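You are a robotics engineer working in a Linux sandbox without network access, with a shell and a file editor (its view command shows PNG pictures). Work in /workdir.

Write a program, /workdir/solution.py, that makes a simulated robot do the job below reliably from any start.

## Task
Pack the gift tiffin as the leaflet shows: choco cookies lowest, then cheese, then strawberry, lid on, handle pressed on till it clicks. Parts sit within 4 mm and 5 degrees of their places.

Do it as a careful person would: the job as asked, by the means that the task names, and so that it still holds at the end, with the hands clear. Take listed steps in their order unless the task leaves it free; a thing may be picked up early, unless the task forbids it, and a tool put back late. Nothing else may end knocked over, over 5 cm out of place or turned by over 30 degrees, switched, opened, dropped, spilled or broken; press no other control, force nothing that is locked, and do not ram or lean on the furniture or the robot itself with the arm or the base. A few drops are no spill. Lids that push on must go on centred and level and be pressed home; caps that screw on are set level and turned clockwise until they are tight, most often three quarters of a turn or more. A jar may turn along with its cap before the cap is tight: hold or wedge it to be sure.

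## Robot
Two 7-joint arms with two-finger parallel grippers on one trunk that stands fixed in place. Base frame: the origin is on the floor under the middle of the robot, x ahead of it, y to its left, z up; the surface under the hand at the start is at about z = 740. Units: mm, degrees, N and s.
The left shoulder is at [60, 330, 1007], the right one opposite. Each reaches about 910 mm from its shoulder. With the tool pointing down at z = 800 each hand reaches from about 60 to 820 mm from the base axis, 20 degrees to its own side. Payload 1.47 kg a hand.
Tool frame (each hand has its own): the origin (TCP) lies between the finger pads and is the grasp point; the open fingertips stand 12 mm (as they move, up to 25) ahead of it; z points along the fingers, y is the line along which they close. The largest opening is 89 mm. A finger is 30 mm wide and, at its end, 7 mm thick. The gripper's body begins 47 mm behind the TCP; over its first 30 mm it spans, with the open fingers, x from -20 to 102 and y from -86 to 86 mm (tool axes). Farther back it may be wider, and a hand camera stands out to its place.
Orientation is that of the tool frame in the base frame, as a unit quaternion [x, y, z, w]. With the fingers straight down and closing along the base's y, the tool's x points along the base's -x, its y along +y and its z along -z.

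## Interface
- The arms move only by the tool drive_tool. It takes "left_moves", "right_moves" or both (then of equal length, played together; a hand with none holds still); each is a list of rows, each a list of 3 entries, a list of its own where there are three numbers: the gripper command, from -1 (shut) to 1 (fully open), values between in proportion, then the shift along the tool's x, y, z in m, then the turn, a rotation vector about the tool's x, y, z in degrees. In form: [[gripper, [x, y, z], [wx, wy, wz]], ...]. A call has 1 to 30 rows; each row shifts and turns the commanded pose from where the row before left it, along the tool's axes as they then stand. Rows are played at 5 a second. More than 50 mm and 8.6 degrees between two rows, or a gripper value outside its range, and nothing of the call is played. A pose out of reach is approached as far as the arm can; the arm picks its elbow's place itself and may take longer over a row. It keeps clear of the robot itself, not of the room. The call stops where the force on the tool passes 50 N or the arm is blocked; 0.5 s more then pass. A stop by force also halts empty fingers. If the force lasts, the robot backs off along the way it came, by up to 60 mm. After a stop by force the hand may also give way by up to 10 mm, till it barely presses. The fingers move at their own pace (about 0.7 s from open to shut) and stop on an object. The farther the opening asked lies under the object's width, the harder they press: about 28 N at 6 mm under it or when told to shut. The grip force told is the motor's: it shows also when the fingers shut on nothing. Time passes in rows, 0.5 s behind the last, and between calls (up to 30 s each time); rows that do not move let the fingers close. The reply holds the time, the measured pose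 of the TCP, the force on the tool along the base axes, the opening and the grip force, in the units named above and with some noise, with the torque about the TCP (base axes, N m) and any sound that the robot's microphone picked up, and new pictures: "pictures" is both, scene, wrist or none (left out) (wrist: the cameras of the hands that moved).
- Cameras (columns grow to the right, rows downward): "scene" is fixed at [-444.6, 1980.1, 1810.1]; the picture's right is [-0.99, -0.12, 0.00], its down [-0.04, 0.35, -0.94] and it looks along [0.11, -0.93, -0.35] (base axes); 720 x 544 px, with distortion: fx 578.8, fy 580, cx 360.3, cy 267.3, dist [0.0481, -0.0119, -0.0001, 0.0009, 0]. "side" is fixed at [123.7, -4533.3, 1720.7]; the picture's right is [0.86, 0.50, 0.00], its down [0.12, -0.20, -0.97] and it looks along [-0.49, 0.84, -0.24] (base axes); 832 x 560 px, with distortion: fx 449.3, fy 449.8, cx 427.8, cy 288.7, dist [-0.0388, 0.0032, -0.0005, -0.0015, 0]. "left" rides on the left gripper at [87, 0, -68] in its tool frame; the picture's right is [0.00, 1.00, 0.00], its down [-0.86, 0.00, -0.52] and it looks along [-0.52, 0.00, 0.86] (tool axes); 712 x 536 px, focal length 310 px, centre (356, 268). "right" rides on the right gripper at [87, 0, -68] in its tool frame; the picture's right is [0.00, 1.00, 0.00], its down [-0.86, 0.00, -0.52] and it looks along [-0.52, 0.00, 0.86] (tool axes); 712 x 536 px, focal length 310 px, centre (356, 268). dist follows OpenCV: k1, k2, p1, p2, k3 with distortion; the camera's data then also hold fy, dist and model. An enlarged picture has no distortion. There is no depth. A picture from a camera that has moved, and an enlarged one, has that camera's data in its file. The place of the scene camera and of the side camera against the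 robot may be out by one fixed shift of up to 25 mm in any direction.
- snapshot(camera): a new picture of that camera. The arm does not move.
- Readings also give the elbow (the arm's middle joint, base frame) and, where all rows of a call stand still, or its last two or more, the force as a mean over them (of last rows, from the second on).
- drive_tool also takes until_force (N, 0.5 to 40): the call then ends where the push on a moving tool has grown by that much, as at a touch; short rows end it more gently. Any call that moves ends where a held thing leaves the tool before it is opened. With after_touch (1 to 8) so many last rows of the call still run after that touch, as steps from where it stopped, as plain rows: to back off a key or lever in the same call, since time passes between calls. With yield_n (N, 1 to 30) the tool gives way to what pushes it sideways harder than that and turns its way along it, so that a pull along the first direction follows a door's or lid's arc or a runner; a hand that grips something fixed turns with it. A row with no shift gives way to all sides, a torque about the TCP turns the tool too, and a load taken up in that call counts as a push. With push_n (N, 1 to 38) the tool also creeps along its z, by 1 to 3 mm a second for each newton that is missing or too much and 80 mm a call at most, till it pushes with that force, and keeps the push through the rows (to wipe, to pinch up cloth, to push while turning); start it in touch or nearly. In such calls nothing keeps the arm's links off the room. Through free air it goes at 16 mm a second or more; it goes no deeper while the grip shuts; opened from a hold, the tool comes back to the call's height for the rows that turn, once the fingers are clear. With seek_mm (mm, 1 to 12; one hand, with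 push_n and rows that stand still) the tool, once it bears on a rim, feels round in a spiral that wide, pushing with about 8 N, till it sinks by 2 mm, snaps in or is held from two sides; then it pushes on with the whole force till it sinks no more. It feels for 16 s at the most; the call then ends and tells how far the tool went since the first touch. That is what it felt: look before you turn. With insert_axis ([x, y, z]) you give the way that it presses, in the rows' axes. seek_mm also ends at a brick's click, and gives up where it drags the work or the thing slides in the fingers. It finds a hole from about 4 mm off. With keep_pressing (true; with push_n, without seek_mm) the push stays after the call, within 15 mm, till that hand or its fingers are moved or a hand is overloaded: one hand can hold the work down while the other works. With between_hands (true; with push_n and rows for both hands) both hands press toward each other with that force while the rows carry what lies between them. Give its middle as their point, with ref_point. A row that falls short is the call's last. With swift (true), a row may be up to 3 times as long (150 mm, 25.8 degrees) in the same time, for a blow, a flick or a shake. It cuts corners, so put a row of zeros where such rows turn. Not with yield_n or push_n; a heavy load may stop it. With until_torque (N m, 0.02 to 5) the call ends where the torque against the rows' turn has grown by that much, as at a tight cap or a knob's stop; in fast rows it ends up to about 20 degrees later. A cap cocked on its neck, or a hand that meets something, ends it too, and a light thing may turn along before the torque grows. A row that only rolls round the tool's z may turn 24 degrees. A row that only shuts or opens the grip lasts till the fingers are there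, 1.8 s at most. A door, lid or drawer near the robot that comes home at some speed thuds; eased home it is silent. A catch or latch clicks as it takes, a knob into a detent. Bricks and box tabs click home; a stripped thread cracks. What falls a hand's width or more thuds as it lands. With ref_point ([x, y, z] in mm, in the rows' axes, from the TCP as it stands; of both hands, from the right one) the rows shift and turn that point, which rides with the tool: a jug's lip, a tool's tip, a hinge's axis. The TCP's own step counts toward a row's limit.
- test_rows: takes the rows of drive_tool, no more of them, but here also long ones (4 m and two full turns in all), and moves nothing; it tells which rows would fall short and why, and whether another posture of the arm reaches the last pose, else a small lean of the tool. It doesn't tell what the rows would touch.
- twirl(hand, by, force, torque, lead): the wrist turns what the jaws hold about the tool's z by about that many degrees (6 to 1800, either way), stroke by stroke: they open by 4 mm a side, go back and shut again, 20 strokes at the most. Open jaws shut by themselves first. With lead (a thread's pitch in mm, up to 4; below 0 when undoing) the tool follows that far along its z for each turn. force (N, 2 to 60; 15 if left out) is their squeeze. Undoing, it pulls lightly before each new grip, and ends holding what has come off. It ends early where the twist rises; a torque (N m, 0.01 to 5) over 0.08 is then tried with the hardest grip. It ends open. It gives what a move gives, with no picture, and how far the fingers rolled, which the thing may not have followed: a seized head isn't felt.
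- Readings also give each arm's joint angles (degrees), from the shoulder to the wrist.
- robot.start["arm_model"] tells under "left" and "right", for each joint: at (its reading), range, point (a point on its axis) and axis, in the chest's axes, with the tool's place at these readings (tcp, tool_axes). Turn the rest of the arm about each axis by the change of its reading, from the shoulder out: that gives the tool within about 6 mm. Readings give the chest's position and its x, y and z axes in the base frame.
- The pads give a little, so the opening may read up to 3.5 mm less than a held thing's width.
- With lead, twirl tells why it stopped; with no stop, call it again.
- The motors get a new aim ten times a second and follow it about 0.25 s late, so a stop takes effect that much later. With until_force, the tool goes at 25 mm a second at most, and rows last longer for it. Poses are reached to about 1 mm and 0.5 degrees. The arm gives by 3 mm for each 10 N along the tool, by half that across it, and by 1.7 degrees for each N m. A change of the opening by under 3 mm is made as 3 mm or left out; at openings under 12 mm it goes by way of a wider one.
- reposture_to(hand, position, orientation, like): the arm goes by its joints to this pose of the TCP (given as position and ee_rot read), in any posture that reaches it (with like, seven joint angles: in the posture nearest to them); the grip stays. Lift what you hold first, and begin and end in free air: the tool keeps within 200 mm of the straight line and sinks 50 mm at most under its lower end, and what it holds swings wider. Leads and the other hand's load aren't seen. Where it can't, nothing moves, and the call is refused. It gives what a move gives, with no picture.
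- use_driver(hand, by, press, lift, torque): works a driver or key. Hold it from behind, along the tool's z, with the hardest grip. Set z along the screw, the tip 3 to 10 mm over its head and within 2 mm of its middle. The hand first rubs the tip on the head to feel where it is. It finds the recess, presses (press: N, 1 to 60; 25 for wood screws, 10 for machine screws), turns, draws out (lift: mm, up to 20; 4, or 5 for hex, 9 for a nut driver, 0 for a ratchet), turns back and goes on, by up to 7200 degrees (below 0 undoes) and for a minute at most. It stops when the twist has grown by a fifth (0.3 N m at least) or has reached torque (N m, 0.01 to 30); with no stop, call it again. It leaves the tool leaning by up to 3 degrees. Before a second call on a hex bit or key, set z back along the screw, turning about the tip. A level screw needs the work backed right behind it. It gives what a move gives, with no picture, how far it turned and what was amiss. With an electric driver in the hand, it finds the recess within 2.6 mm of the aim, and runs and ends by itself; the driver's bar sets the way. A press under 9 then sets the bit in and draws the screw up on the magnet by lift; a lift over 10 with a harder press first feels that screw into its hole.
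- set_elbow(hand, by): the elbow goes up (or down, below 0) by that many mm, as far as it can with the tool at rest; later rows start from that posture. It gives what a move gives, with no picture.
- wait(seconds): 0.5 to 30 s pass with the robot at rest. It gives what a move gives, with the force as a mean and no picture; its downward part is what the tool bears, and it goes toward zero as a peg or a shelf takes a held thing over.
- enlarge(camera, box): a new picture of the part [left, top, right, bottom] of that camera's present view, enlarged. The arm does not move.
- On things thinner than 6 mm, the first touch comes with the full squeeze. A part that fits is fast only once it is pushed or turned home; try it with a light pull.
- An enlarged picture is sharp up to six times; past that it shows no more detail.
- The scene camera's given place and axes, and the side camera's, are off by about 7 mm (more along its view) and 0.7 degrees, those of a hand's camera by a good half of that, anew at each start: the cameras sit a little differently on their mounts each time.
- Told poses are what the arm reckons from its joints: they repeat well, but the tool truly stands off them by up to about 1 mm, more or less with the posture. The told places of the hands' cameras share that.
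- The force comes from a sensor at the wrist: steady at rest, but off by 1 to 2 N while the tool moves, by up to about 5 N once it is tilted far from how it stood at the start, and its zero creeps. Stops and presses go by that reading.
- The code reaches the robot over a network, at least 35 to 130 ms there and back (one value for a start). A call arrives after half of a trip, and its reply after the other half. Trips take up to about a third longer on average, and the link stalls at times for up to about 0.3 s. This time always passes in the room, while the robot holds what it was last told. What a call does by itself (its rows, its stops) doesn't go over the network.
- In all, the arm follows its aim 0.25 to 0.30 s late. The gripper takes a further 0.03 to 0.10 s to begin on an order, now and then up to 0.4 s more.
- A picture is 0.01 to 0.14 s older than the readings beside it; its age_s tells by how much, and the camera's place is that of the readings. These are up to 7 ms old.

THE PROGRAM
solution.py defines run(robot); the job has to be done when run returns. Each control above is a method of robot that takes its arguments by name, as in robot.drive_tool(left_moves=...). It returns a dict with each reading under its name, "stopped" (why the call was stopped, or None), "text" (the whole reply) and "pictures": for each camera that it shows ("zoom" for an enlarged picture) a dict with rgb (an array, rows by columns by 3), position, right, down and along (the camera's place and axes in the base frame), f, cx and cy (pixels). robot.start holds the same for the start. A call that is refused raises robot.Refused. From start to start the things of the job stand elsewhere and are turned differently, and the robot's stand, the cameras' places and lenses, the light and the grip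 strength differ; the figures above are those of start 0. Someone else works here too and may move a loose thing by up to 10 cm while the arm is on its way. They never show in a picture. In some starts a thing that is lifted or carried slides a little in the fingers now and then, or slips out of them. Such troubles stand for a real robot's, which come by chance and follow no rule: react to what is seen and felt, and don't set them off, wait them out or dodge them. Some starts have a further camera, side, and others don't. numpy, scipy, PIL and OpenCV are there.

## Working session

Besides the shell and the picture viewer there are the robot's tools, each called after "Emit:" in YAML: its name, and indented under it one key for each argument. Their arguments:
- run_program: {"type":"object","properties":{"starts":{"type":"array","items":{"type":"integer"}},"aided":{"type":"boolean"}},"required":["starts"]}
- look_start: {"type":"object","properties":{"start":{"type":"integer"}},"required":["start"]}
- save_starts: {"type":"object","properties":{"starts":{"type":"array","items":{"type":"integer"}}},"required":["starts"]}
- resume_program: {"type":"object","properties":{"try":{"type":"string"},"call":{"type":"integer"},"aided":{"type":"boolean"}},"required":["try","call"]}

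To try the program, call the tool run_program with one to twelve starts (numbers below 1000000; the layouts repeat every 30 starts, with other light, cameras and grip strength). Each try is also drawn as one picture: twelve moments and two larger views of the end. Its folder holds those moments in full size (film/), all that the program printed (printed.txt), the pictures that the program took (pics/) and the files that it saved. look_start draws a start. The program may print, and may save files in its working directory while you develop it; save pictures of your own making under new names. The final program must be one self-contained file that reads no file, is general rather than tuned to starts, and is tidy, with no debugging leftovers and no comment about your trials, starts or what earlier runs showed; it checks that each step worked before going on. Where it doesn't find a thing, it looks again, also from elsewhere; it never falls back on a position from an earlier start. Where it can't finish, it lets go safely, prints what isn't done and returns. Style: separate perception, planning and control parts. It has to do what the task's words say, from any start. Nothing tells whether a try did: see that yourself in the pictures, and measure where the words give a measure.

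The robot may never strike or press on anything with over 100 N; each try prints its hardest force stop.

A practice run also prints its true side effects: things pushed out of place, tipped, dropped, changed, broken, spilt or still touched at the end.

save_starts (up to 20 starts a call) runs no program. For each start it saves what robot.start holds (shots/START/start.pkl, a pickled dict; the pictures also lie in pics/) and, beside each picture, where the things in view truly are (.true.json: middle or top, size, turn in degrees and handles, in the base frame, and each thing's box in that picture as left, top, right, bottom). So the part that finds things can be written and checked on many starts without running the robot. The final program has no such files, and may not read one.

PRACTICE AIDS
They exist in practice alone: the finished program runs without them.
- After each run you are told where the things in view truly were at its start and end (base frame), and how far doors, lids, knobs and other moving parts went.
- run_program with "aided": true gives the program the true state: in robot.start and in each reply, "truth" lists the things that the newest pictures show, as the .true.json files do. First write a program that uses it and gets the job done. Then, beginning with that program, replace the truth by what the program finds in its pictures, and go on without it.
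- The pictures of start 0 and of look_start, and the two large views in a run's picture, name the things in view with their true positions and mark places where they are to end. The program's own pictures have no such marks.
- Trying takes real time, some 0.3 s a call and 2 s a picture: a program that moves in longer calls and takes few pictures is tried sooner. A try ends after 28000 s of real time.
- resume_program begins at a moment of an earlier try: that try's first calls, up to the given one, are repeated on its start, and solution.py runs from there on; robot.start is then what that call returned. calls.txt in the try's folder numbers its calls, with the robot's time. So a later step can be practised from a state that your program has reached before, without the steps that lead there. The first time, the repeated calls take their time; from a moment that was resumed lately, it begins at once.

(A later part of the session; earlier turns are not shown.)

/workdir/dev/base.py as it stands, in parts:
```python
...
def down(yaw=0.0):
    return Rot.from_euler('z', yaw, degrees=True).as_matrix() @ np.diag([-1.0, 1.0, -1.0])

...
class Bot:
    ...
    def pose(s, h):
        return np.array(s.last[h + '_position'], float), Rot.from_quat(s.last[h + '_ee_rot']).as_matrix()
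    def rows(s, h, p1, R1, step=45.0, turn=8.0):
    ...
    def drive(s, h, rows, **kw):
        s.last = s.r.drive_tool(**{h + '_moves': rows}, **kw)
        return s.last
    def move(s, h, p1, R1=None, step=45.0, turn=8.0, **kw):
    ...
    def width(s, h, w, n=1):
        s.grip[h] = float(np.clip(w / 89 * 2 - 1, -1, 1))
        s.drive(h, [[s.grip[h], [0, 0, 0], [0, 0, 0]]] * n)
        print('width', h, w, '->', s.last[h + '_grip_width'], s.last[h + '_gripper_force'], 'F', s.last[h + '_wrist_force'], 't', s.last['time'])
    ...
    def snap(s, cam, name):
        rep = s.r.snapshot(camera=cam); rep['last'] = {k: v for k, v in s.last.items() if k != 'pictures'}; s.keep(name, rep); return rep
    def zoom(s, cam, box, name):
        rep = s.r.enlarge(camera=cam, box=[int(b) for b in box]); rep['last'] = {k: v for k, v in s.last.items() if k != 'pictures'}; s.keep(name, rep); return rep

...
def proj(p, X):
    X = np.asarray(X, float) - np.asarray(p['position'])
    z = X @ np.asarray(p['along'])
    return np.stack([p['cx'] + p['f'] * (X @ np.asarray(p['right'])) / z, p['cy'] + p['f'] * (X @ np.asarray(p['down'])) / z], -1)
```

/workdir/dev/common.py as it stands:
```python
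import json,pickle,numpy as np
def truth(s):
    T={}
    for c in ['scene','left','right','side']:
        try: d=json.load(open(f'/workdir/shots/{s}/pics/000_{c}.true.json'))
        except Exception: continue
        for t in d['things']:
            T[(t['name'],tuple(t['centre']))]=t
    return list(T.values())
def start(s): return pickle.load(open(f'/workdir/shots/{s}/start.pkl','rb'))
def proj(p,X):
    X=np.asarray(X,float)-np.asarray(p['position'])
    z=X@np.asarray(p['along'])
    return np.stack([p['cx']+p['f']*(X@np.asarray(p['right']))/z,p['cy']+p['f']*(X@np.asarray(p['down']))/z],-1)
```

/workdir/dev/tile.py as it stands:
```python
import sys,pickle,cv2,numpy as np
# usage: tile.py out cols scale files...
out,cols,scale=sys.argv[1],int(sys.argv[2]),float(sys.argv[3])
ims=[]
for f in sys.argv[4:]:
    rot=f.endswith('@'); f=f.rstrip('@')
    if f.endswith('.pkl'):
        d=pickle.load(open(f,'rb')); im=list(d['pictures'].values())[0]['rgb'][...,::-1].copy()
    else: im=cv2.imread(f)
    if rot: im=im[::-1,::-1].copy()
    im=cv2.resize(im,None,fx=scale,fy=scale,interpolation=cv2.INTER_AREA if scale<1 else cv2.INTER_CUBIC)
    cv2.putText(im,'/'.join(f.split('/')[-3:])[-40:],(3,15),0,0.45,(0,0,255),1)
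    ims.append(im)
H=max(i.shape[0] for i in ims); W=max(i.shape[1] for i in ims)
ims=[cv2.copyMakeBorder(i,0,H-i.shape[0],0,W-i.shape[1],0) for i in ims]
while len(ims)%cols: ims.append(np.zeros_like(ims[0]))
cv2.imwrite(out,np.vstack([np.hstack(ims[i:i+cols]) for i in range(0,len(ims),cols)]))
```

View /workdir/dev/a.png

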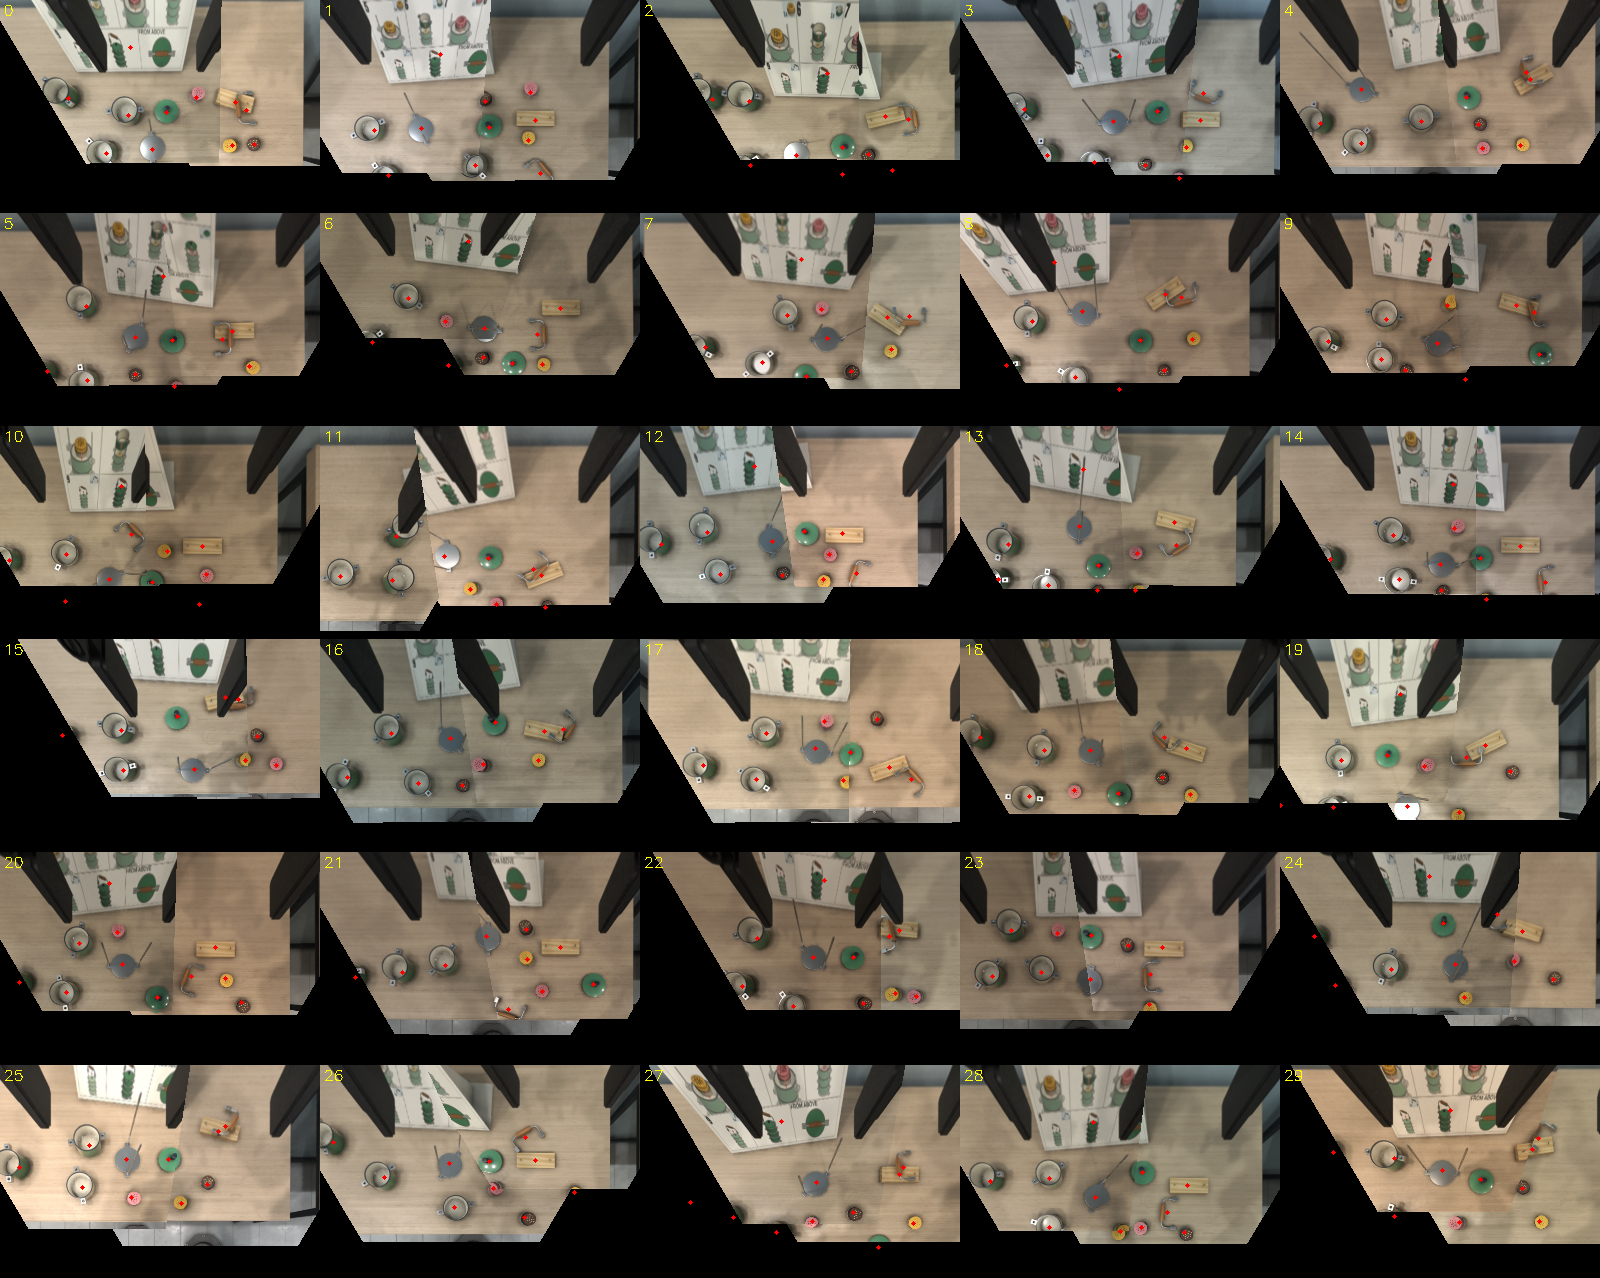

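```bash
cd /workdir && ls dev runs && cat > dev/kin.py <<'EOF'
import numpy as np
from scipy.spatial.transform import Rotation as Rot
def skew(a): return np.array([[0,-a[2],a[1]],[a[2],0,-a[0]],[-a[1],a[0],0.0]])
class Kin:
    def __init__(s, start, hand):
        m=start['arm_model'][hand]; C=np.array(start['chest axes']).T; o=np.array(start['chest position'])
        s.q0=np.radians(m['at']); s.lo,s.hi=np.radians(m['range']).T
        s.pt=np.array(m['point'])@C.T+o; a=np.array(m['axis'])@C.T; s.ax=a/np.linalg.norm(a,axis=1)[:,None]
        s.tcp=C@m['tcp']+o; s.R0=Rot.from_matrix(C@np.array(m['tool_axes']).T).as_matrix()
        s.K=[skew(a) for a in s.ax]; s.K2=[k@k for k in s.K]
    def fk(s,q):
        R=np.eye(3); t=np.zeros(3); P=np.zeros((7,3)); A=np.zeros((7,3))
        for i,d in enumerate(q-s.q0):
            P[i]=R@s.pt[i]+t; A[i]=R@s.ax[i]
            R=R@(np.eye(3)+np.sin(d)*s.K[i]+(1-np.cos(d))*s.K2[i]); t=P[i]-R@s.pt[i]
        return R@s.tcp+t,R@s.R0,P,A
    def ik(s,p,R,q,n=60,lift=0.0):
        q=q.copy()
        for it in range(n):
            pp,RR,P,A=s.fk(q)
            e=np.r_[(p-pp)/300,Rot.from_matrix(R@RR.T).as_rotvec()]
            J=np.vstack([np.cross(A,pp-P).T/300,A.T])
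            Jp=J.T@np.linalg.inv(J@J.T+1e-4*np.eye(6))
            dq=Jp@e
            if lift and it<n-10:
                g=np.zeros(7); g[:3]=np.cross(A[:3],P[3]-P[:3])[:,2]/300
                dq+=lift*(g-Jp@(J@g))
            elif np.abs(e).max()<1e-4: break
            q=np.clip(q+dq*min(1,0.3/max(1e-9,np.abs(dq).max())),s.lo,s.hi)
        return q,np.abs(e).max()
EOF
cat > dev/t1.py <<'EOF'
import sys; sys.path.insert(0,'/workdir/dev')
from common import *; from kin import *; from base import *
st=start(0); K={h:Kin(st,h) for h in ['left','right']}
np.set_printoptions(suppress=True,precision=1,linewidth=150)
print(K['left'].fk(np.radians([91.9, -45.9, -69.3, 136.0, 65.0, 45.0, -27.3]))[0],[450.4, 59.4, 1129.8])
print(K['right'].fk(np.radians([-16.9, -16.2, 6.9, 117.1, 59.2, 93.3, 75.0]))[0],[450.2, -176.2, 1168.6])
for h in K:
    q=np.radians([0,-10,0,110,0,80,0.]); p,R,P,A=K[h].fk(q); print(h,p,R,P,A,sep='\n')
for h,sg in [('left',-1),('right',1)]:
  for x in [350,420]:
    for tilt in [30,45,60]:
        for yaw in [0,180]:
            R=Rot.from_euler('x',sg*tilt,degrees=True).as_matrix()@down(yaw)
            for q7 in ([-140,140] if yaw==0 else [0]):
                q,e=K[h].ik(np.array([x,0,1000.]),R,np.radians([20,-10,0,110,0,80,q7]),lift=0.5)
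                print(h,x,tilt,yaw,np.degrees(q),round(e,3),K[h].fk(q)[2][3])
EOF
python3 dev/t1.py
```

```text
dev:
a.png
b.png
base.py
c.png
common.py
e1.py
e2.py
e3.py
handles.png
lay.py
mont.py
tile.py

runs:
002_start1
004_start0
005_start0
006_start0
[ 450.2   59.5 1130.2] [450.4, 59.4, 1129.8]
[ 449.9 -175.9 1168.5] [450.2, -176.2, 1168.6]
left
[ 487.3  330.3 1074.6]
[[ 1.  0.  0.]
 [ 0. -1. -0.]
 [ 0.  0. -1.]]
[[  59.8  330.  1006.9]
 [  59.8  330.  1006.9]
 [   8.9  330.  1295.5]
 [  60.6  330.  1304.6]
 [ 411.3  330.2 1321.5]
 [ 411.3  330.2 1321.5]
 [ 487.3  330.3 1224.4]]
[[ 0.   0.  -1. ]
 [-0.   1.   0. ]
 [ 0.2  0.  -1. ]
 [-0.   1.  -0. ]
 [-1.  -0.   0.2]
 [-0.   1.  -0. ]
 [-0.   0.   1. ]]
right
[ 487.6 -329.8 1074.6]
[[ 1.  0. -0.]
 [ 0. -1. -0.]
 [-0.  0. -1.]]
[[  60.  -330.  1006.9]
 [  60.  -330.  1006.9]
 [   9.2 -330.  1295.5]
 [  60.9 -330.  1304.5]
 [ 411.6 -329.8 1321.4]
 [ 411.6 -329.8 1321.4]
 [ 487.6 -329.8 1224.4]]
[[ 0.   0.   1. ]
 [-0.   1.   0. ]
 [-0.2 -0.   1. ]
 [-0.   1.  -0. ]
 [ 1.   0.  -0.2]
 [-0.   1.  -0. ]
 [-0.  -0.  -1. ]]
left 350 30 0 [  38.4  -20.     1.6  139.1   33.3   45.6 -160.5] 0.0 [  19.1  360.3 1300.2]
left 350 30 0 [-17.7 -31.7  48.6 136.1  57.7  63.1 175. ] 0.12 [ -46.7  254.5 1274.4]
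left 350 30 180 [ 36.6 -20.    3.2 139.   34.   45.9  18.9] 0.0 [  17.2  357.9 1300.2]
left 350 45 0 [  55.5  -23.9  -17.   146.4   49.4   36.9 -175. ] 0.032 [  31.2  398.6 1295.1]
left 350 45 0 [ 29.8 -22.5   5.8 145.   59.5  44.6 175. ] 0.012 [   1.7  357.2 1297.6]
left 350 45 180 [ 35.  -22.5   1.2 145.3  57.7  43.   -3. ] 0.0 [   7.2  365.4 1297.7]
left 350 60 0 [  96.2  -45.1  -57.1  154.8   37.2   15.6 -175. ] 0.071 [ 123.8  511.5 1234. ]
left 350 60 0 [ 30.2 -21.9   0.7 149.4  80.5  49.2 154.6] 0.0 [   6.9  360.  1298.3]
left 350 60 180 [ 32.  -22.   -0.9 149.4  80.1  48.6 -25.3] 0.0 [   8.6  362.9 1298.3]
left 420 30 0 [  32.9   -8.7    0.8  127.9   34.    48.4 -166.5] 0.0 [  65.8  325.2 1304.5]
left 420 30 0 [-26.1 -15.4  55.  126.3  48.   56.5 175. ] 0.141 [  34.9  269.9 1297.4]
left 420 30 180 [ 29.3  -8.7   4.2 127.9  34.6  48.7  13. ] 0.0 [  64.4  323.  1304.5]
left 420 45 0 [  67.4  -13.1  -35.1  134.6   48.9   41.1 -175. ] 0.093 [  78.2  364.4 1302. ]
left 420 45 0 [ 26.7 -10.3   2.8 133.5  57.5  47.5 172.3] 0.0 [  57.8  328.1 1304.6]
left 420 45 180 [ 29.8 -10.3  -0.  133.6  57.   47.1  -7.4] 0.0 [  59.   330.5 1304.6]
left 420 60 0 [  61.2  -11.4  -34.3  137.8   73.4   47.6 -175. ] 0.467 [  78.2  357.9 1302.7]
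left 420 60 0 [ 25.   -9.2  -0.4 137.4  77.7  53.7 152.5] 0.0 [  64.3  328.3 1304.5]
left 420 60 180 [ 29.2  -9.3  -4.4 137.4  77.3  53.  -27.3] 0.0 [  65.7  331.3 1304.5]
right 350 30 0 [  38.4  -20.     1.6  139.2   33.3   45.6 -160.5] 0.0 [  19.1 -360.6 1300.1]
right 350 30 0 [-17.7 -31.8  48.6 136.2  57.7  63.1 175. ] 0.12 [ -46.9 -254.5 1274.2]
right 350 30 180 [ 36.6 -20.    3.2 139.1  34.   45.9  19. ] 0.0 [  17.3 -358.1 1300.1]
right 350 45 0 [  55.3  -23.9  -16.9  146.4   49.4   36.9 -175. ] 0.031 [  31.1 -398.7 1295. ]
right 350 45 0 [ 29.7 -22.6   5.9 145.1  59.5  44.6 175. ] 0.012 [   1.5 -357.2 1297.4]
right 350 45 180 [ 35.  -22.5   1.2 145.3  57.7  43.   -2.9] 0.0 [   7.2 -365.6 1297.6]
right 350 60 0 [  96.1  -45.1  -57.   154.9   37.1   15.6 -175. ] 0.07 [ 123.8 -511.7 1233.8]
right 350 60 0 [ 30.2 -22.    0.6 149.5  80.5  49.2 154.6] 0.0 [   6.8 -360.2 1298.2]
right 350 60 180 [ 31.9 -22.   -0.9 149.5  80.1  48.6 -25.3] 0.0 [   8.6 -363.1 1298.2]
right 420 30 0 [  32.9   -8.8    0.8  128.    34.    48.4 -166.5] 0.0 [  65.8 -325.4 1304.5]
right 420 30 0 [-26.2 -15.5  55.  126.4  48.1  56.6 175. ] 0.141 [  34.6 -269.6 1297.2]
right 420 30 180 [ 29.3  -8.8   4.2 127.9  34.6  48.6  13.1] 0.0 [  64.4 -323.1 1304.4]
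right 420 45 0 [  67.4  -13.2  -35.1  134.7   48.8   41.1 -175. ] 0.092 [  78.3 -364.7 1301.9]
right 420 45 0 [ 26.7 -10.4   2.8 133.6  57.5  47.5 172.3] 0.0 [  57.7 -328.3 1304.5]
right 420 45 180 [ 29.7 -10.4  -0.1 133.7  57.   47.1  -7.4] 0.0 [  59.  -330.6 1304.5]
right 420 60 0 [  61.4  -11.6  -34.5  137.9   73.4   47.5 -175. ] 0.466 [  78.3 -358.5 1302.6]
right 420 60 0 [ 25.   -9.3  -0.4 137.5  77.7  53.6 152.5] 0.0 [  64.2 -328.4 1304.5]
right 420 60 180 [ 29.2  -9.3  -4.4 137.5  77.3  53.  -27.3] 0.0 [  65.6 -331.5 1304.5]
```

```bash
cd /workdir && cat > dev/e4.py <<'EOF'

def run(robot):
    b = Bot(robot)
    def show(rep, names):
        out = []
        for t in rep.get('truth', []):
            if any(n in t['name'] for n in names): print('    TRUE', t['name'], t['centre'], t['yaw'], t['tilt'], t['foot_top_z']); out.append(t)
        return out
    Rx = lambda a: Rot.from_euler('x', a, degrees=True).as_matrix()
    b.move('left', [420, 330, 1080], down(90)); b.move('left', [420, 330, 1080], down(180))
    for d in [0.2, 0.2, 0.2, 0.5, 0.5, -0.5, -0.5, 1, 1, -1, 3, 3, -3, 10, 10, -10]:
        p0, R0 = b.pose('left')
        b.drive('left', [[1, [d / 1000, 0, 0], [0, 0, 0]]]); p1, R1 = b.pose('left')
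        print('step', d, (p1 - p0).round(1), p1, b.last['left_ee_rot'])
    b.move('right', [380, -150, 1000], down(-90)); b.move('right', [360, -60, 900], down(-180))
    t = show(b.snap('right', 'h0'), ['carrying'])[0]
    yaw = t['yaw']; hz = np.array([np.sin(np.radians(yaw)), -np.cos(np.radians(yaw)), 0])
    g = np.array(t['centre']) + 24.5 * hz; g[2] = 749
    R = down(yaw)
    p = g - 30 * R[:, 0] - 19 * R[:, 2]
    b.width('right', 34)
    b.move('right', p + [0, 0, 60], R); b.snap('right', 'h1')
    b.move('right', p, R, until_force=5)
    b.width('right', 0, 2)
    show(b.snap('right', 'h2'), ['carrying'])
    b.move('right', [p[0], p[1], 980], R)
    show(b.snap('right', 'h3'), ['carrying'])
    G = np.array([380, 0, 1000.])
    Rr = Rx(45) @ down(180); Rl = Rx(-45) @ down(180)
    b.move('right', G - 30 * Rr[:, 0] - 19 * Rr[:, 2], Rr)
    b.width('left', 36)
    pl = G + 6 * Rl[:, 0] - 14 * Rl[:, 2]
    b.move('left', pl - 80 * Rl[:, 2], Rl)
    show(b.snap('right', 'h4'), ['carrying']); b.snap('left', 'h5')
    print(robot.test_rows(left_moves=b.rows('left', pl, Rl))['text'])
    b.move('left', pl, Rl, until_force=5)
    show(b.snap('right', 'h6'), ['carrying']); b.snap('left', 'h7')
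    b.width('left', 0, 2); print(b.last['right_wrist_force'])
    b.width('right', 32)
    b.move('right', G - 30 * Rr[:, 0] - 100 * Rr[:, 2], Rr, until_force=8)
    show(b.snap('right', 'h8'), ['carrying']); b.snap('left', 'h9')
    b.move('right', [400, -200, 1050], down(180))
    fr = [t for t in robot.start['truth'] if 'frame' in t['name']][0]
    R = down(fr['yaw'] + 180); c = np.array(fr['centre']); c[2] = 901 + 58
    p = c + 6 * R[:, 0] - 14 * R[:, 2]
    b.move('left', p + [0, 0, 60], R)
    show(b.snap('left', 'h10'), ['carrying', 'frame'])
    b.move('left', p + [0, 0, 8], R)
    show(b.snap('left', 'h11'), ['carrying', 'frame'])
    b.move('right', [420, -50, 960], Rx(60) @ down(200))
    def side(name):
        u = proj(b.r.snapshot(camera='right')['pictures']['right'], c - [0, 0, 45])
        show(b.zoom('right', [u[0] - 80, u[1] - 60, u[0] + 80, u[1] + 60], name), ['carrying', 'frame'])
    side('s0')
    b.move('left', p - [0, 0, 20], R, step=2, until_force=3)
    side('s1')
    for i in range(16):
        b.drive('left', [[-1, [0, 0, 0.001], [0, 0, 0]]])
        L = b.last; print(i, L['left_position'], L['left_wrist_force'], L['left_moment'], [l for l in L['text'].split('\n') if 'sound' in l or 'click' in l or 'hear' in l], L['stopped'])
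        if L['left_wrist_force'][2] > 38: break
    print(b.last.keys())
    side('s2')
    b.drive('left', [[-1, [0, 0, 0], [0, 0, 0]]] * 15, push_n=37); print(b.last['text'])
    side('s3'); b.snap('left', 'h12')
    b.move('left', b.pose('left')[0] + [0, 0, 12], R, step=2)
    side('s4')
    b.move('left', b.pose('left')[0] - [0, 0, 15], R, step=2, until_force=3)
    b.width('left', 40)
    b.move('left', p + [0, 0, 80], R)
    side('s5'); b.snap('left', 'h13')
EOF
cat dev/base.py dev/e4.py > solution.py
```

```text
(no output)
```

Emit:
run_program:
  starts: [28]
  aided: true

```text
start 28: the program ran to its end; ended at 87 s after 85 calls; force stops 0; side effects: none; picture: runs/007_start28/film.png
truly, at the start (base frame, mm): tiffin carrier frame middle [420.0, 217.0, 820.0], turned -20.0 degrees; enamel tin middle [301.0, 401.0, 762.0], turned 72.0 degrees; choco cookie stack middle [280.0, -139.0, 754.0], turned 169.0 degrees; enamel tin middle [497.0, 403.0, 762.0], turned 121.0 degrees; cheese cookie stack middle [283.0, 118.0, 754.0], turned -24.0 degrees; enamel tin middle [486.0, 640.0, 762.0], turned 97.0 degrees; strawberry cookie stack middle [302.0, 36.0, 754.0], turned 169.0 degrees; enamel lid middle [522.0, 32.0, 756.0], turned -44.0 degrees; carrying handle middle [362.0, -69.0, 748.0], turned 176.0 degrees; handle rest middle [470.0, -150.0, 752.0], turned -90.0 degrees; tiffin leaflet middle [721.0, 228.0, 873.0], turned -85.0 degrees
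truly, at the end (base frame, mm): tiffin carrier frame middle [419.0, 217.0, 821.0], turned -20.0 degrees; enamel tin middle [301.0, 401.0, 762.0], turned 72.0 degrees; choco cookie stack middle [280.0, -139.0, 754.0], turned 169.0 degrees; enamel tin middle [497.0, 403.0, 762.0], turned 121.0 degrees; cheese cookie stack middle [283.0, 118.0, 754.0], turned -24.0 degrees; enamel tin middle [486.0, 640.0, 762.0], turned 97.0 degrees; strawberry cookie stack middle [302.0, 36.0, 754.0], turned 169.0 degrees; enamel lid middle [522.0, 32.0, 756.0], turned -44.0 degrees; carrying handle middle [419.0, 217.0, 921.0], turned 160.0 degrees; handle rest middle [470.0, -150.0, 752.0], turned -90.0 degrees; tiffin leaflet middle [721.0, 228.0, 873.0], turned -85.0 degrees
osition', 'left_ee_rot', 'left_wrist_force', 'left_moment', 'left_grip_width', 'left_gripper_force', 'left_joint angles', 'left_elbow', 'right_position', 'right_ee_rot', 'right_wrist_force', 'right_moment', 'right_grip_width', 'right_gripper_force', 'right_joint angles', 'right_elbow', "left joints allow a turn about the tool's z of", 'chest position', 'chest axes', 'truth', 'pictures'])
    TRUE tiffin carrier frame [421.0, 217.0, 821.0] -20.0 0 [740.0, 902.0]
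    TRUE carrying handle [421.0, 217.0, 921.0] 160.0 0 [887.0, 955.0]
time: 80.5
left_position: [428.4, 214.3, 911.3]
left_ee_rot: [0.985, -0.174, 0.006, 0.0]
left_wrist_force: [-7.4, 3.4, 30.3]
left_mean force: [-4.56, 2.92, 23.89]
left_moment: [0.03, 0.08, -0.01]
left_grip_width: 5.2
left_gripper_force: 25.9
left_joint angles: [22.8, -12.3, -5.2, 139.9, -1.6, 51.7, -1.3]
left_elbow: [51.0, 339.1, 1304.1]
right_position: [419.3, -50.0, 960.3]
right_ee_rot: [0.852, 0.15, 0.087, -0.494]
right_wrist_force: [1.2, -0.4, -0.9]
right_mean force: [0.86, -0.2, -0.86]
right_moment: [0.17, 0.08, 0.14]
right_grip_width: 32.4
right_gripper_force: 0.1
right_joint angles: [30.2, -8.2, -13.1, 142.1, 76.3, 56.7, -55.6]
right_elbow: [74.0, -336.2, 1304.0]
left joints allow a turn about the tool's z of: [180.0, -180.0]
chest position: [-0.5, -0.2, 1007.1]
chest axes: [[1.0, 0.0, 0.0006], [0.0, 1.0, 0.0001], [-0.0006, -0.0001, 1.0]]
    TRUE tiffin carrier frame [421.0, 217.0, 821.0] -20.0 0 [740.0, 901.0]
    TRUE carrying handle [421.0, 217.0, 921.0] 160.0 0 [887.0, 954.0]
move left [428.4 214.3 923.3] err [ -1.    0.1 -12.2] [ 0.06  0.34 -0.04] None t 82.8 F [3.2, -0.5, 6.6] w 5.2 [22.8, -11.8, -5.2, 139.2, -1.3, 52.9, -1.5]
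    TRUE tiffin carrier frame [421.0, 217.0, 821.0] -20.0 0 [740.0, 901.0]
    TRUE carrying handle [420.0, 217.0, 921.0] 160.0 0 [887.0, 954.0]
move left [427.4 214.4 896.1] err [-0.9  0.3 14.7] [ 0.17  0.32 -0.04] stopped in row 3 (left hand): the force on the tool changed by as much as was asked; the commanded pose now lies on the row's line, as far along as the tool got t 84.2 F [1.4, -0.4, 0.9] w 5.2 [22.7, -12.0, -5.1, 139.3, -1.3, 53.1, -1.5]
width left 40 -> 40.0 0.1 F [0.0, -0.4, 0.4] t 85.5
move left [ 425.6  214.9 1053. ] err [1.6 0.3 0.3] [ 0.19  0.43 -0.04] None t 86.9 F [0.2, -0.2, 0.2] w 40.0 [22.1, -18.0, -4.1, 120.9, -1.3, 77.6, -1.5]
    TRUE tiffin carrier frame [419.0, 217.0, 821.0] -20.0 0 [740.0, 901.0]
    TRUE carrying handle [419.0, 217.0, 921.0] 160.0 0 [887.0, 954.0]
```

```bash
cd /workdir; cat $(ls -d runs/* | tail -1)/printed.txt | sed '/^move/s/ \[[-0-9., ]*\]$//' | cut -c1-230 | head -90
```

```text
move left [ 420.  330. 1080.] err [0.2 0.  0.5] [ 0.08 -0.24 -0.16] None t 3.0 F [0.1, 0.0, 0.1] w 88.7
move left [ 420.  330. 1080.] err [-0.1 -0.2  0.3] [-0.11  0.    0.34] None t 6.1 F [0.1, 0.0, 0.0] w 88.7
step 0.2 [0. 0. 0.] [ 419.9  329.8 1080.3] [1.0, 0.001, 0.0, 0.001]
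step 0.2 [0. 0. 0.] [ 419.9  329.8 1080.3] [1.0, 0.001, 0.0, 0.001]
step 0.2 [0. 0. 0.] [ 419.9  329.8 1080.3] [1.0, 0.001, 0.0, 0.001]
step 0.5 [ 1.   0.5 -0.2] [ 420.9  330.3 1080.1] [1.0, 0.002, 0.0, 0.001]
step 0.5 [ 0.4 -0.9  0.1] [ 421.3  329.4 1080.2] [1.0, 0.001, 0.0, 0.001]
step -0.5 [0.  0.1 0. ] [ 421.3  329.5 1080.2] [1.0, 0.001, 0.0, 0.001]
step -0.5 [-0.6  0.8  0.1] [ 420.7  330.3 1080.3] [1.0, 0.002, 0.0, 0.001]
step 1 [ 0.5 -0.8 -0.1] [ 421.2  329.5 1080.2] [1.0, 0.001, 0.0, 0.001]
step 1 [1.  0.5 0. ] [ 422.2  330.  1080.2] [1.0, 0.002, 0.0, 0.001]
step -1 [ 0.  -0.1  0.1] [ 422.2  329.9 1080.3] [1.0, 0.001, 0.0, 0.001]
step 3 [ 2.4  0.3 -0.1] [ 424.6  330.2 1080.2] [1.0, 0.002, 0.0, 0.001]
step 3 [ 2.7 -0.6  0. ] [ 427.3  329.6 1080.2] [1.0, 0.001, 0.0, 0.001]
step -3 [-2.8  0.7 -0.1] [ 424.5  330.3 1080.1] [1.0, 0.001, 0.0, 0.001]
step 10 [10.3 -0.6 -0.7] [ 434.8  329.7 1079.4] [1.0, 0.002, -0.001, 0.001]
step 10 [9.9 0.5 0.6] [ 444.7  330.2 1080. ] [1.0, 0.002, 0.0, 0.001]
step -10 [-10.1  -0.6  -0.6] [ 434.6  329.6 1079.4] [1.0, 0.001, 0.0, 0.0]
move right [ 380. -150. 1000.] err [-0.3 -0.2  0.6] [ 0.08 -0.08 -0.16] None t 23.0 F [-0.1, -0.8, 0.3] w 88.7
move right [360. -60. 900.] err [-0.3  0.2 -0.2] [ 0.11  0.   -0.23] None t 26.1 F [-0.5, -0.4, 0.1] w 88.7
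    TRUE carrying handle [362.0, -69.0, 748.0] 176.0 88 [738.0, 758.0]
width right 34 -> 34.0 0.1 F [0.0, -0.2, 0.2] t 27.4
move right [333.8 -42.5 828. ] err [-0.3  0.1  0.1] [-0.   -0.11  0.1 ] None t 28.5 F [0.4, -0.2, -0.1] w 34.0
move right [333.8 -42.5 768. ] err [ 0.1 -0.9 -0.2] [ 0.11 -0.    0.1 ] None t 31.7 F [0.1, 0.0, 0.2] w 34.0
width right 0 -> 18.0 27.8 F [0.0, -0.2, 0.4] t 33.2
    TRUE carrying handle [362.0, -70.0, 748.0] 176.0 88 [738.0, 758.0]
move right [333.8 -42.5 980. ] err [ 0.1  0.9 -0.4] [ 0.11 -0.    0.1 ] None t 35.0 F [-0.3, -0.2, -0.5] w 18.0
    TRUE carrying handle [362.0, -68.0, 960.0] 176.0 88 [950.0, 971.0]
move right [ 350.   -13.4 1013.4] err [ 0.2  0.4 -0.3] [-0.33  0.09 -0.21] None t 37.0 F [-0.2, -0.8, -1.1] w 18.0
width left 36 -> 35.6 0.1 F [0.1, -0.1, 0.2] t 38.2
move left [ 386.    66.5 1066.5] err [-0.7 -0.3  0.1] [0.08 0.26 0.02] None t 40.2 F [-0.1, -0.1, 0.8] w 35.6
    TRUE carrying handle [380.0, -16.0, 982.0] -180.0 43 [952.0, 1013.0]
every row is in reach
move left [ 386.     9.9 1009.9] err [-0.2  0.1  0. ] [0.08 0.26 0.02] None t 44.5 F [0.1, 0.4, 0.4] w 35.6
    TRUE carrying handle [380.0, -16.0, 982.0] -180.0 43 [952.0, 1013.0]
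width left 0 -> 17.6 28.0 F [-0.2, -0.5, 0.9] t 46.2
[0.6, -0.1, -1.1]
width right 32 -> 32.4 0.0 F [0.2, -0.8, 0.1] t 47.2
move right [ 350.   -70.7 1070.7] err [ 0.3 -0.5  0.5] [ 0.28 -0.17 -0.19] None t 51.1 F [0.1, -0.2, -0.6] w 32.4
    TRUE carrying handle [379.0, -16.0, 982.0] -180.0 43 [951.0, 1013.0]
move right [ 400. -200. 1050.] err [1.  0.5 0.6] [-0.11  0.34  0.23] None t 53.3 F [-0.3, 0.0, 0.0] w 32.4
move left [ 425.6  214.9 1033. ] err [0.8 0.6 0.3] [-0.29 -0.3  -0.04] None t 55.3 F [0.0, 0.0, -0.2] w 17.6
    TRUE tiffin carrier frame [420.0, 217.0, 820.0] -20.0 0 [740.0, 901.0]
    TRUE carrying handle [421.0, 218.0, 995.0] 160.0 2 [960.0, 1029.0]
move left [425.6 214.9 981. ] err [ 0.1 -0.6  0.4] [ 0.07 -0.25 -0.04] None t 56.5 F [0.0, -0.3, 0.3] w 17.6
    TRUE tiffin carrier frame [420.0, 217.0, 820.0] -20.0 0 [740.0, 901.0]
    TRUE carrying handle [420.0, 218.0, 942.0] 160.0 2 [908.0, 976.0]
move right [420. -50. 960.] err [0.3 0.5 0.3] [ 0.21  0.02 -0.02] None t 58.9 F [0.6, 0.0, -0.6] w 32.4
    TRUE tiffin carrier frame [420.0, 217.0, 820.0] -20.0 0 [740.0, 901.0]
    TRUE carrying handle [420.0, 218.0, 943.0] 160.0 2 [909.0, 977.0]
move left [425.6 214.9 953. ] err [ 0.2 -0.6  7.5] [-0.11  0.02 -0.04] stopped in row 13 (left hand): the force on the tool changed by as much as was asked; the commanded pose now lies on the row's line, as far along as the tool g
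    TRUE tiffin carrier frame [420.0, 218.0, 821.0] -20.0 0 [740.0, 901.0]
    TRUE carrying handle [420.0, 217.0, 922.0] 160.0 2 [889.0, 956.0]
0 [425.5, 214.6, 960.2] [0.3, -0.6, 2.8] [-0.11, 0.06, 0.01] [] None
1 [425.8, 214.3, 960.0] [-0.3, -0.1, 4.5] [-0.12, 0.0, 0.0] [] None
2 [425.9, 214.5, 959.9] [-0.4, -0.7, 6.1] [-0.14, 0.03, 0.02] [] None
3 [425.9, 214.5, 959.0] [-1.8, 0.8, 7.0] [-0.12, 0.08, -0.03] ['heard: snap'] None
4 [426.2, 214.6, 959.0] [-1.1, 1.6, 8.4] [-0.05, 0.1, -0.03] [] None
5 [426.3, 214.6, 959.0] [-1.4, 2.3, 10.2] [-0.05, 0.16, -0.03] [] None
6 [426.3, 214.6, 959.0] [-2.6, 2.3, 12.1] [0.01, 0.15, -0.03] [] None
7 [426.3, 214.6, 959.0] [-3.3, 2.6, 14.0] [0.04, 0.19, -0.02] [] None
8 [426.0, 215.2, 958.5] [-4.6, 3.0, 16.0] [0.03, 0.16, -0.03] [] None
9 [426.1, 214.9, 958.6] [-5.0, 3.1, 17.7] [0.09, 0.22, -0.03] [] None
10 [426.2, 214.8, 958.6] [-6.0, 3.4, 19.4] [0.1, 0.22, -0.02] [] None
11 [426.6, 214.5, 959.0] [-6.8, 3.4, 21.2] [0.13, 0.18, -0.01] [] None
12 [426.6, 214.9, 958.9] [-6.9, 3.4, 22.4] [0.08, 0.14, -0.01] [] None
13 [427.1, 214.7, 958.7] [-7.1, 3.8, 24.5] [0.11, 0.15, -0.01] [] None
14 [426.8, 214.6, 958.4] [-7.3, 3.9, 25.2] [0.09, 0.07, -0.01] [] None
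15 [427.2, 214.7, 958.3] [-7.6, 3.5, 25.2] [0.07, 0.06, 0.01] [] None
dict_keys(['stopped', 'text', 'time', 'left_position', 'left_ee_rot', 'left_wrist_force', 'left_moment', 'left_grip_width', 'left_gripper_force', 'left_joint angles', 'left_elbow', 'right_position', 'right_ee_rot', 'right_wrist_fo
    TRUE tiffin carrier frame [421.0, 217.0, 821.0] -20.0 0 [740.0, 902.0]
    TRUE carrying handle [421.0, 217.0, 921.0] 160.0 0 [887.0, 955.0]
time: 80.5
left_position: [428.4, 214.3, 911.3]
left_ee_rot: [0.985, -0.174, 0.006, 0.0]
left_wrist_force: [-7.4, 3.4, 30.3]
left_mean force: [-4.56, 2.92, 23.89]
left_moment: [0.03, 0.08, -0.01]
left_grip_width: 5.2
left_gripper_force: 25.9
left_joint angles: [22.8, -12.3, -5.2, 139.9, -1.6, 51.7, -1.3]
left_elbow: [51.0, 339.1, 1304.1]
right_position: [419.3, -50.0, 960.3]
right_ee_rot: [0.852, 0.15, 0.087, -0.494]
right_wrist_force: [1.2, -0.4, -0.9]
right_mean force: [0.86, -0.2, -0.86]
right_moment: [0.17, 0.08, 0.14]
right_grip_width: 32.4
right_gripper_force: 0.1
right_joint angles: [30.2, -8.2, -13.1, 142.1, 76.3, 56.7, -55.6]
```

```bash
cd /workdir && R=runs/007_start28; python3 dev/tile.py dev/a.png 3 0.72 $R/h0.pkl $R/h3.pkl $R/h4.pkl $R/h5.pkl $R/h7.pkl $R/h8.pkl $R/h10.pkl $R/h11.pkl $R/s0.pkl
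```

```text
(no output)
```

View /workdir/dev/a.png

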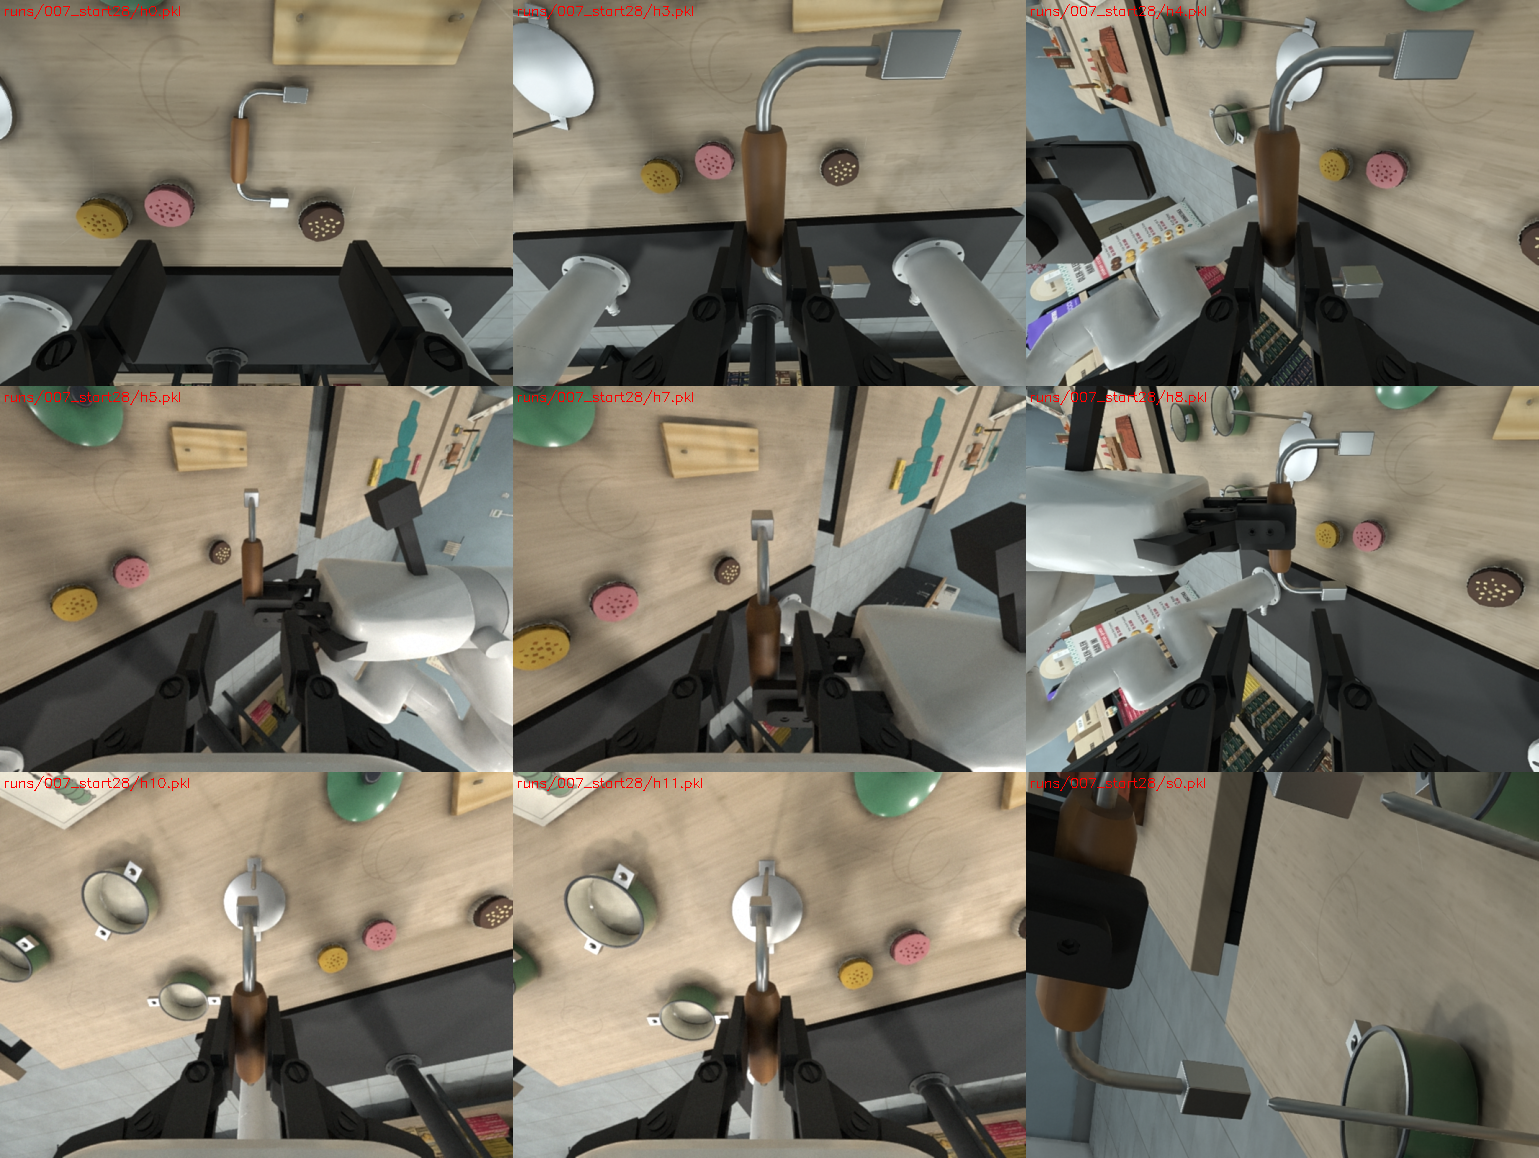

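```bash
cd /workdir && cat > dev/e5.py <<'EOF'
import pickle
import numpy as np
from scipy.spatial.transform import Rotation as Rot
SH = {'left': np.array([60, 330, 1007.]), 'right': np.array([60, -330, 1007.])}
def rot(v): return Rot.from_rotvec(v, degrees=True).as_matrix()
def rv(R): return Rot.from_matrix(R).as_rotvec(degrees=True)
def wrap(a): return (a + 180) % 360 - 180
def facing(yaw, lean=(0, 0, 0)): return rot(lean) @ rot([0, 0, yaw]) @ np.diag([1., -1, -1])
def split(R):
    a = np.cross([0, 0, -1], R[:, 2]); n = np.linalg.norm(a)
    lean = a / max(n, 1e-9) * np.degrees(np.arctan2(n, -R[2, 2]))
    x = rot(-lean) @ R[:, 0]
    return np.degrees(np.arctan2(x[1], x[0])), lean
def az(h, p): return np.degrees(np.arctan2(p[1] - SH[h][1], p[0] - SH[h][0]))
def path(h, a, b, n):
    (y0, l0), (y1, l1) = split(a[1]), split(b[1])
    r0, r1 = wrap(y0 - az(h, a[0])), wrap(y1 - az(h, b[0]))
    if abs(r0) > 110:
        q7 = LAST[0][h + '_joint angles'][6] * (1 if h == 'left' else -1)
        r0 = q7 + wrap(r0 - q7)
    out = []
    for t in np.arange(1, n + 1) / n:
        p = a[0] + t * (b[0] - a[0])
        out.append((p, facing(az(h, p) + r0 + t * (r1 - r0), l0 + t * (l1 - l0))))
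    return out
def rows(a, poses):
    out = []
    for p in poses:
        out.append([1.0, (a[1].T @ (p[0] - a[0]) / 1000).tolist(), rv(a[1].T @ p[1]).tolist()]); a = p
    return out
LAST = [None]
def run(robot):
    LAST[0] = robot.start
    pose = lambda h: (np.array(LAST[0][h + '_position']), Rot.from_quat(LAST[0][h + '_ee_rot']).as_matrix())
    data = []
    def move(**goal):
        goal = {h: (np.array(g[0], float), g[1]) for h, g in goal.items()}
        n = 1
        while True:
            R = {h: rows(pose(h), path(h, pose(h), g, n)) for h, g in goal.items()}
            if all(np.linalg.norm(r[1]) < 0.048 and np.linalg.norm(r[2]) < 8.4 for v in R.values() for r in v): break
            n += 1
        for i in range(0, n, 30):
            LAST[0] = robot.drive_tool(**{h + '_moves': R[h][i:i + 30] for h in R})
        for h, g in goal.items():
            print(h, g[0], (pose(h)[0] - g[0]).round(1), rv(pose(h)[1] @ g[1].T).round(1), LAST[0][h + '_joint angles'], LAST[0][h + '_elbow'][2], LAST[0]['stopped'])
    def keep(tag, h, rep, key):
        data.append(dict(tag=tag, hand=h, pic=rep['pictures'][key], pose=pose(h), width=LAST[0][h + '_grip_width'], q=LAST[0][h + '_joint angles'], truth=rep.get('truth')))
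    for h in SH: keep('start', h, robot.start, h)
    move(**{h: ([*pose(h)[0][:2], max(1080, pose(h)[0][2])], pose(h)[1]) for h in SH})
    for l, r in [(([430, 450, 1100], facing(-90)), ([430, -60, 1100], facing(100))),
                 (([560, 450, 1090], facing(0, [0, -28, 0])), ([560, -50, 1090], facing(0, [0, -28, 0]))),
                 (([430, 400, 1100], facing(90)), ([430, -170, 1100], facing(-90))),
                 (([400, 330, 1080], facing(0, [0, 0, 0])), ([400, -150, 1080], facing(0, [0, 0, 0]))),
                 (([480, 380, 1070], facing(0, [-30, 0, 0])), ([480, -230, 1070], facing(0, [30, 0, 0])))]:
        move(left=l, right=r)
        for h in SH: keep('survey', h, robot.snapshot(camera=h), h)
    move(left=([350, 450, 1080], facing(0)), right=([300, -480, 1080], facing(0)))
    rng = np.random.default_rng(int(robot.start['pictures']['left']['rgb'].sum()))
    def hover(h, t, half):
        c = np.array(t['centre'])
        if np.linalg.norm((c - SH[h])[:2]) > 640: return
        R = facing(az(h, c) + rng.uniform(-120, 120))
        move(**{h: ([c[0], c[1], 1040], R)}); move(**{h: ([c[0], c[1], 960], R)})
        cam = pose(h)[0] + R @ [87, 0, -68]; d = R.T @ (c - cam)
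        z = d @ [-0.518, 0, 0.855]; u = 356 + 310 * d[1] / z; v = 268 + 310 * (d @ [-0.855, 0, -0.518]) / z; k = 310 * half / z
        keep(t['name'], h, robot.enlarge(camera=h, box=[int(u - k * 1.33), int(v - k), int(u + k * 1.33), int(v + k)]), 'zoom')
    T = robot.start['truth']
    for t in [T[0], [t for t in T if 'enamel tin' in t['name']][rng.integers(3)], [t for t in T if 'cookie' in t['name']][rng.integers(3)], [t for t in T if 'lid' in t['name']][0]]:
        hover('left', t, 100 if 'frame' in t['name'] else 85)
    move(left=([*pose('left')[0][:2], 1040], pose('left')[1]))
    move(left=([350, 450, 1080], facing(0)))
    hover('right', [t for t in T if 'carrying' in t['name']][0], 90)
    pickle.dump(data, open('data.pkl', 'wb'))
EOF
cp dev/e5.py solution.py
```

```text
(no output)
```

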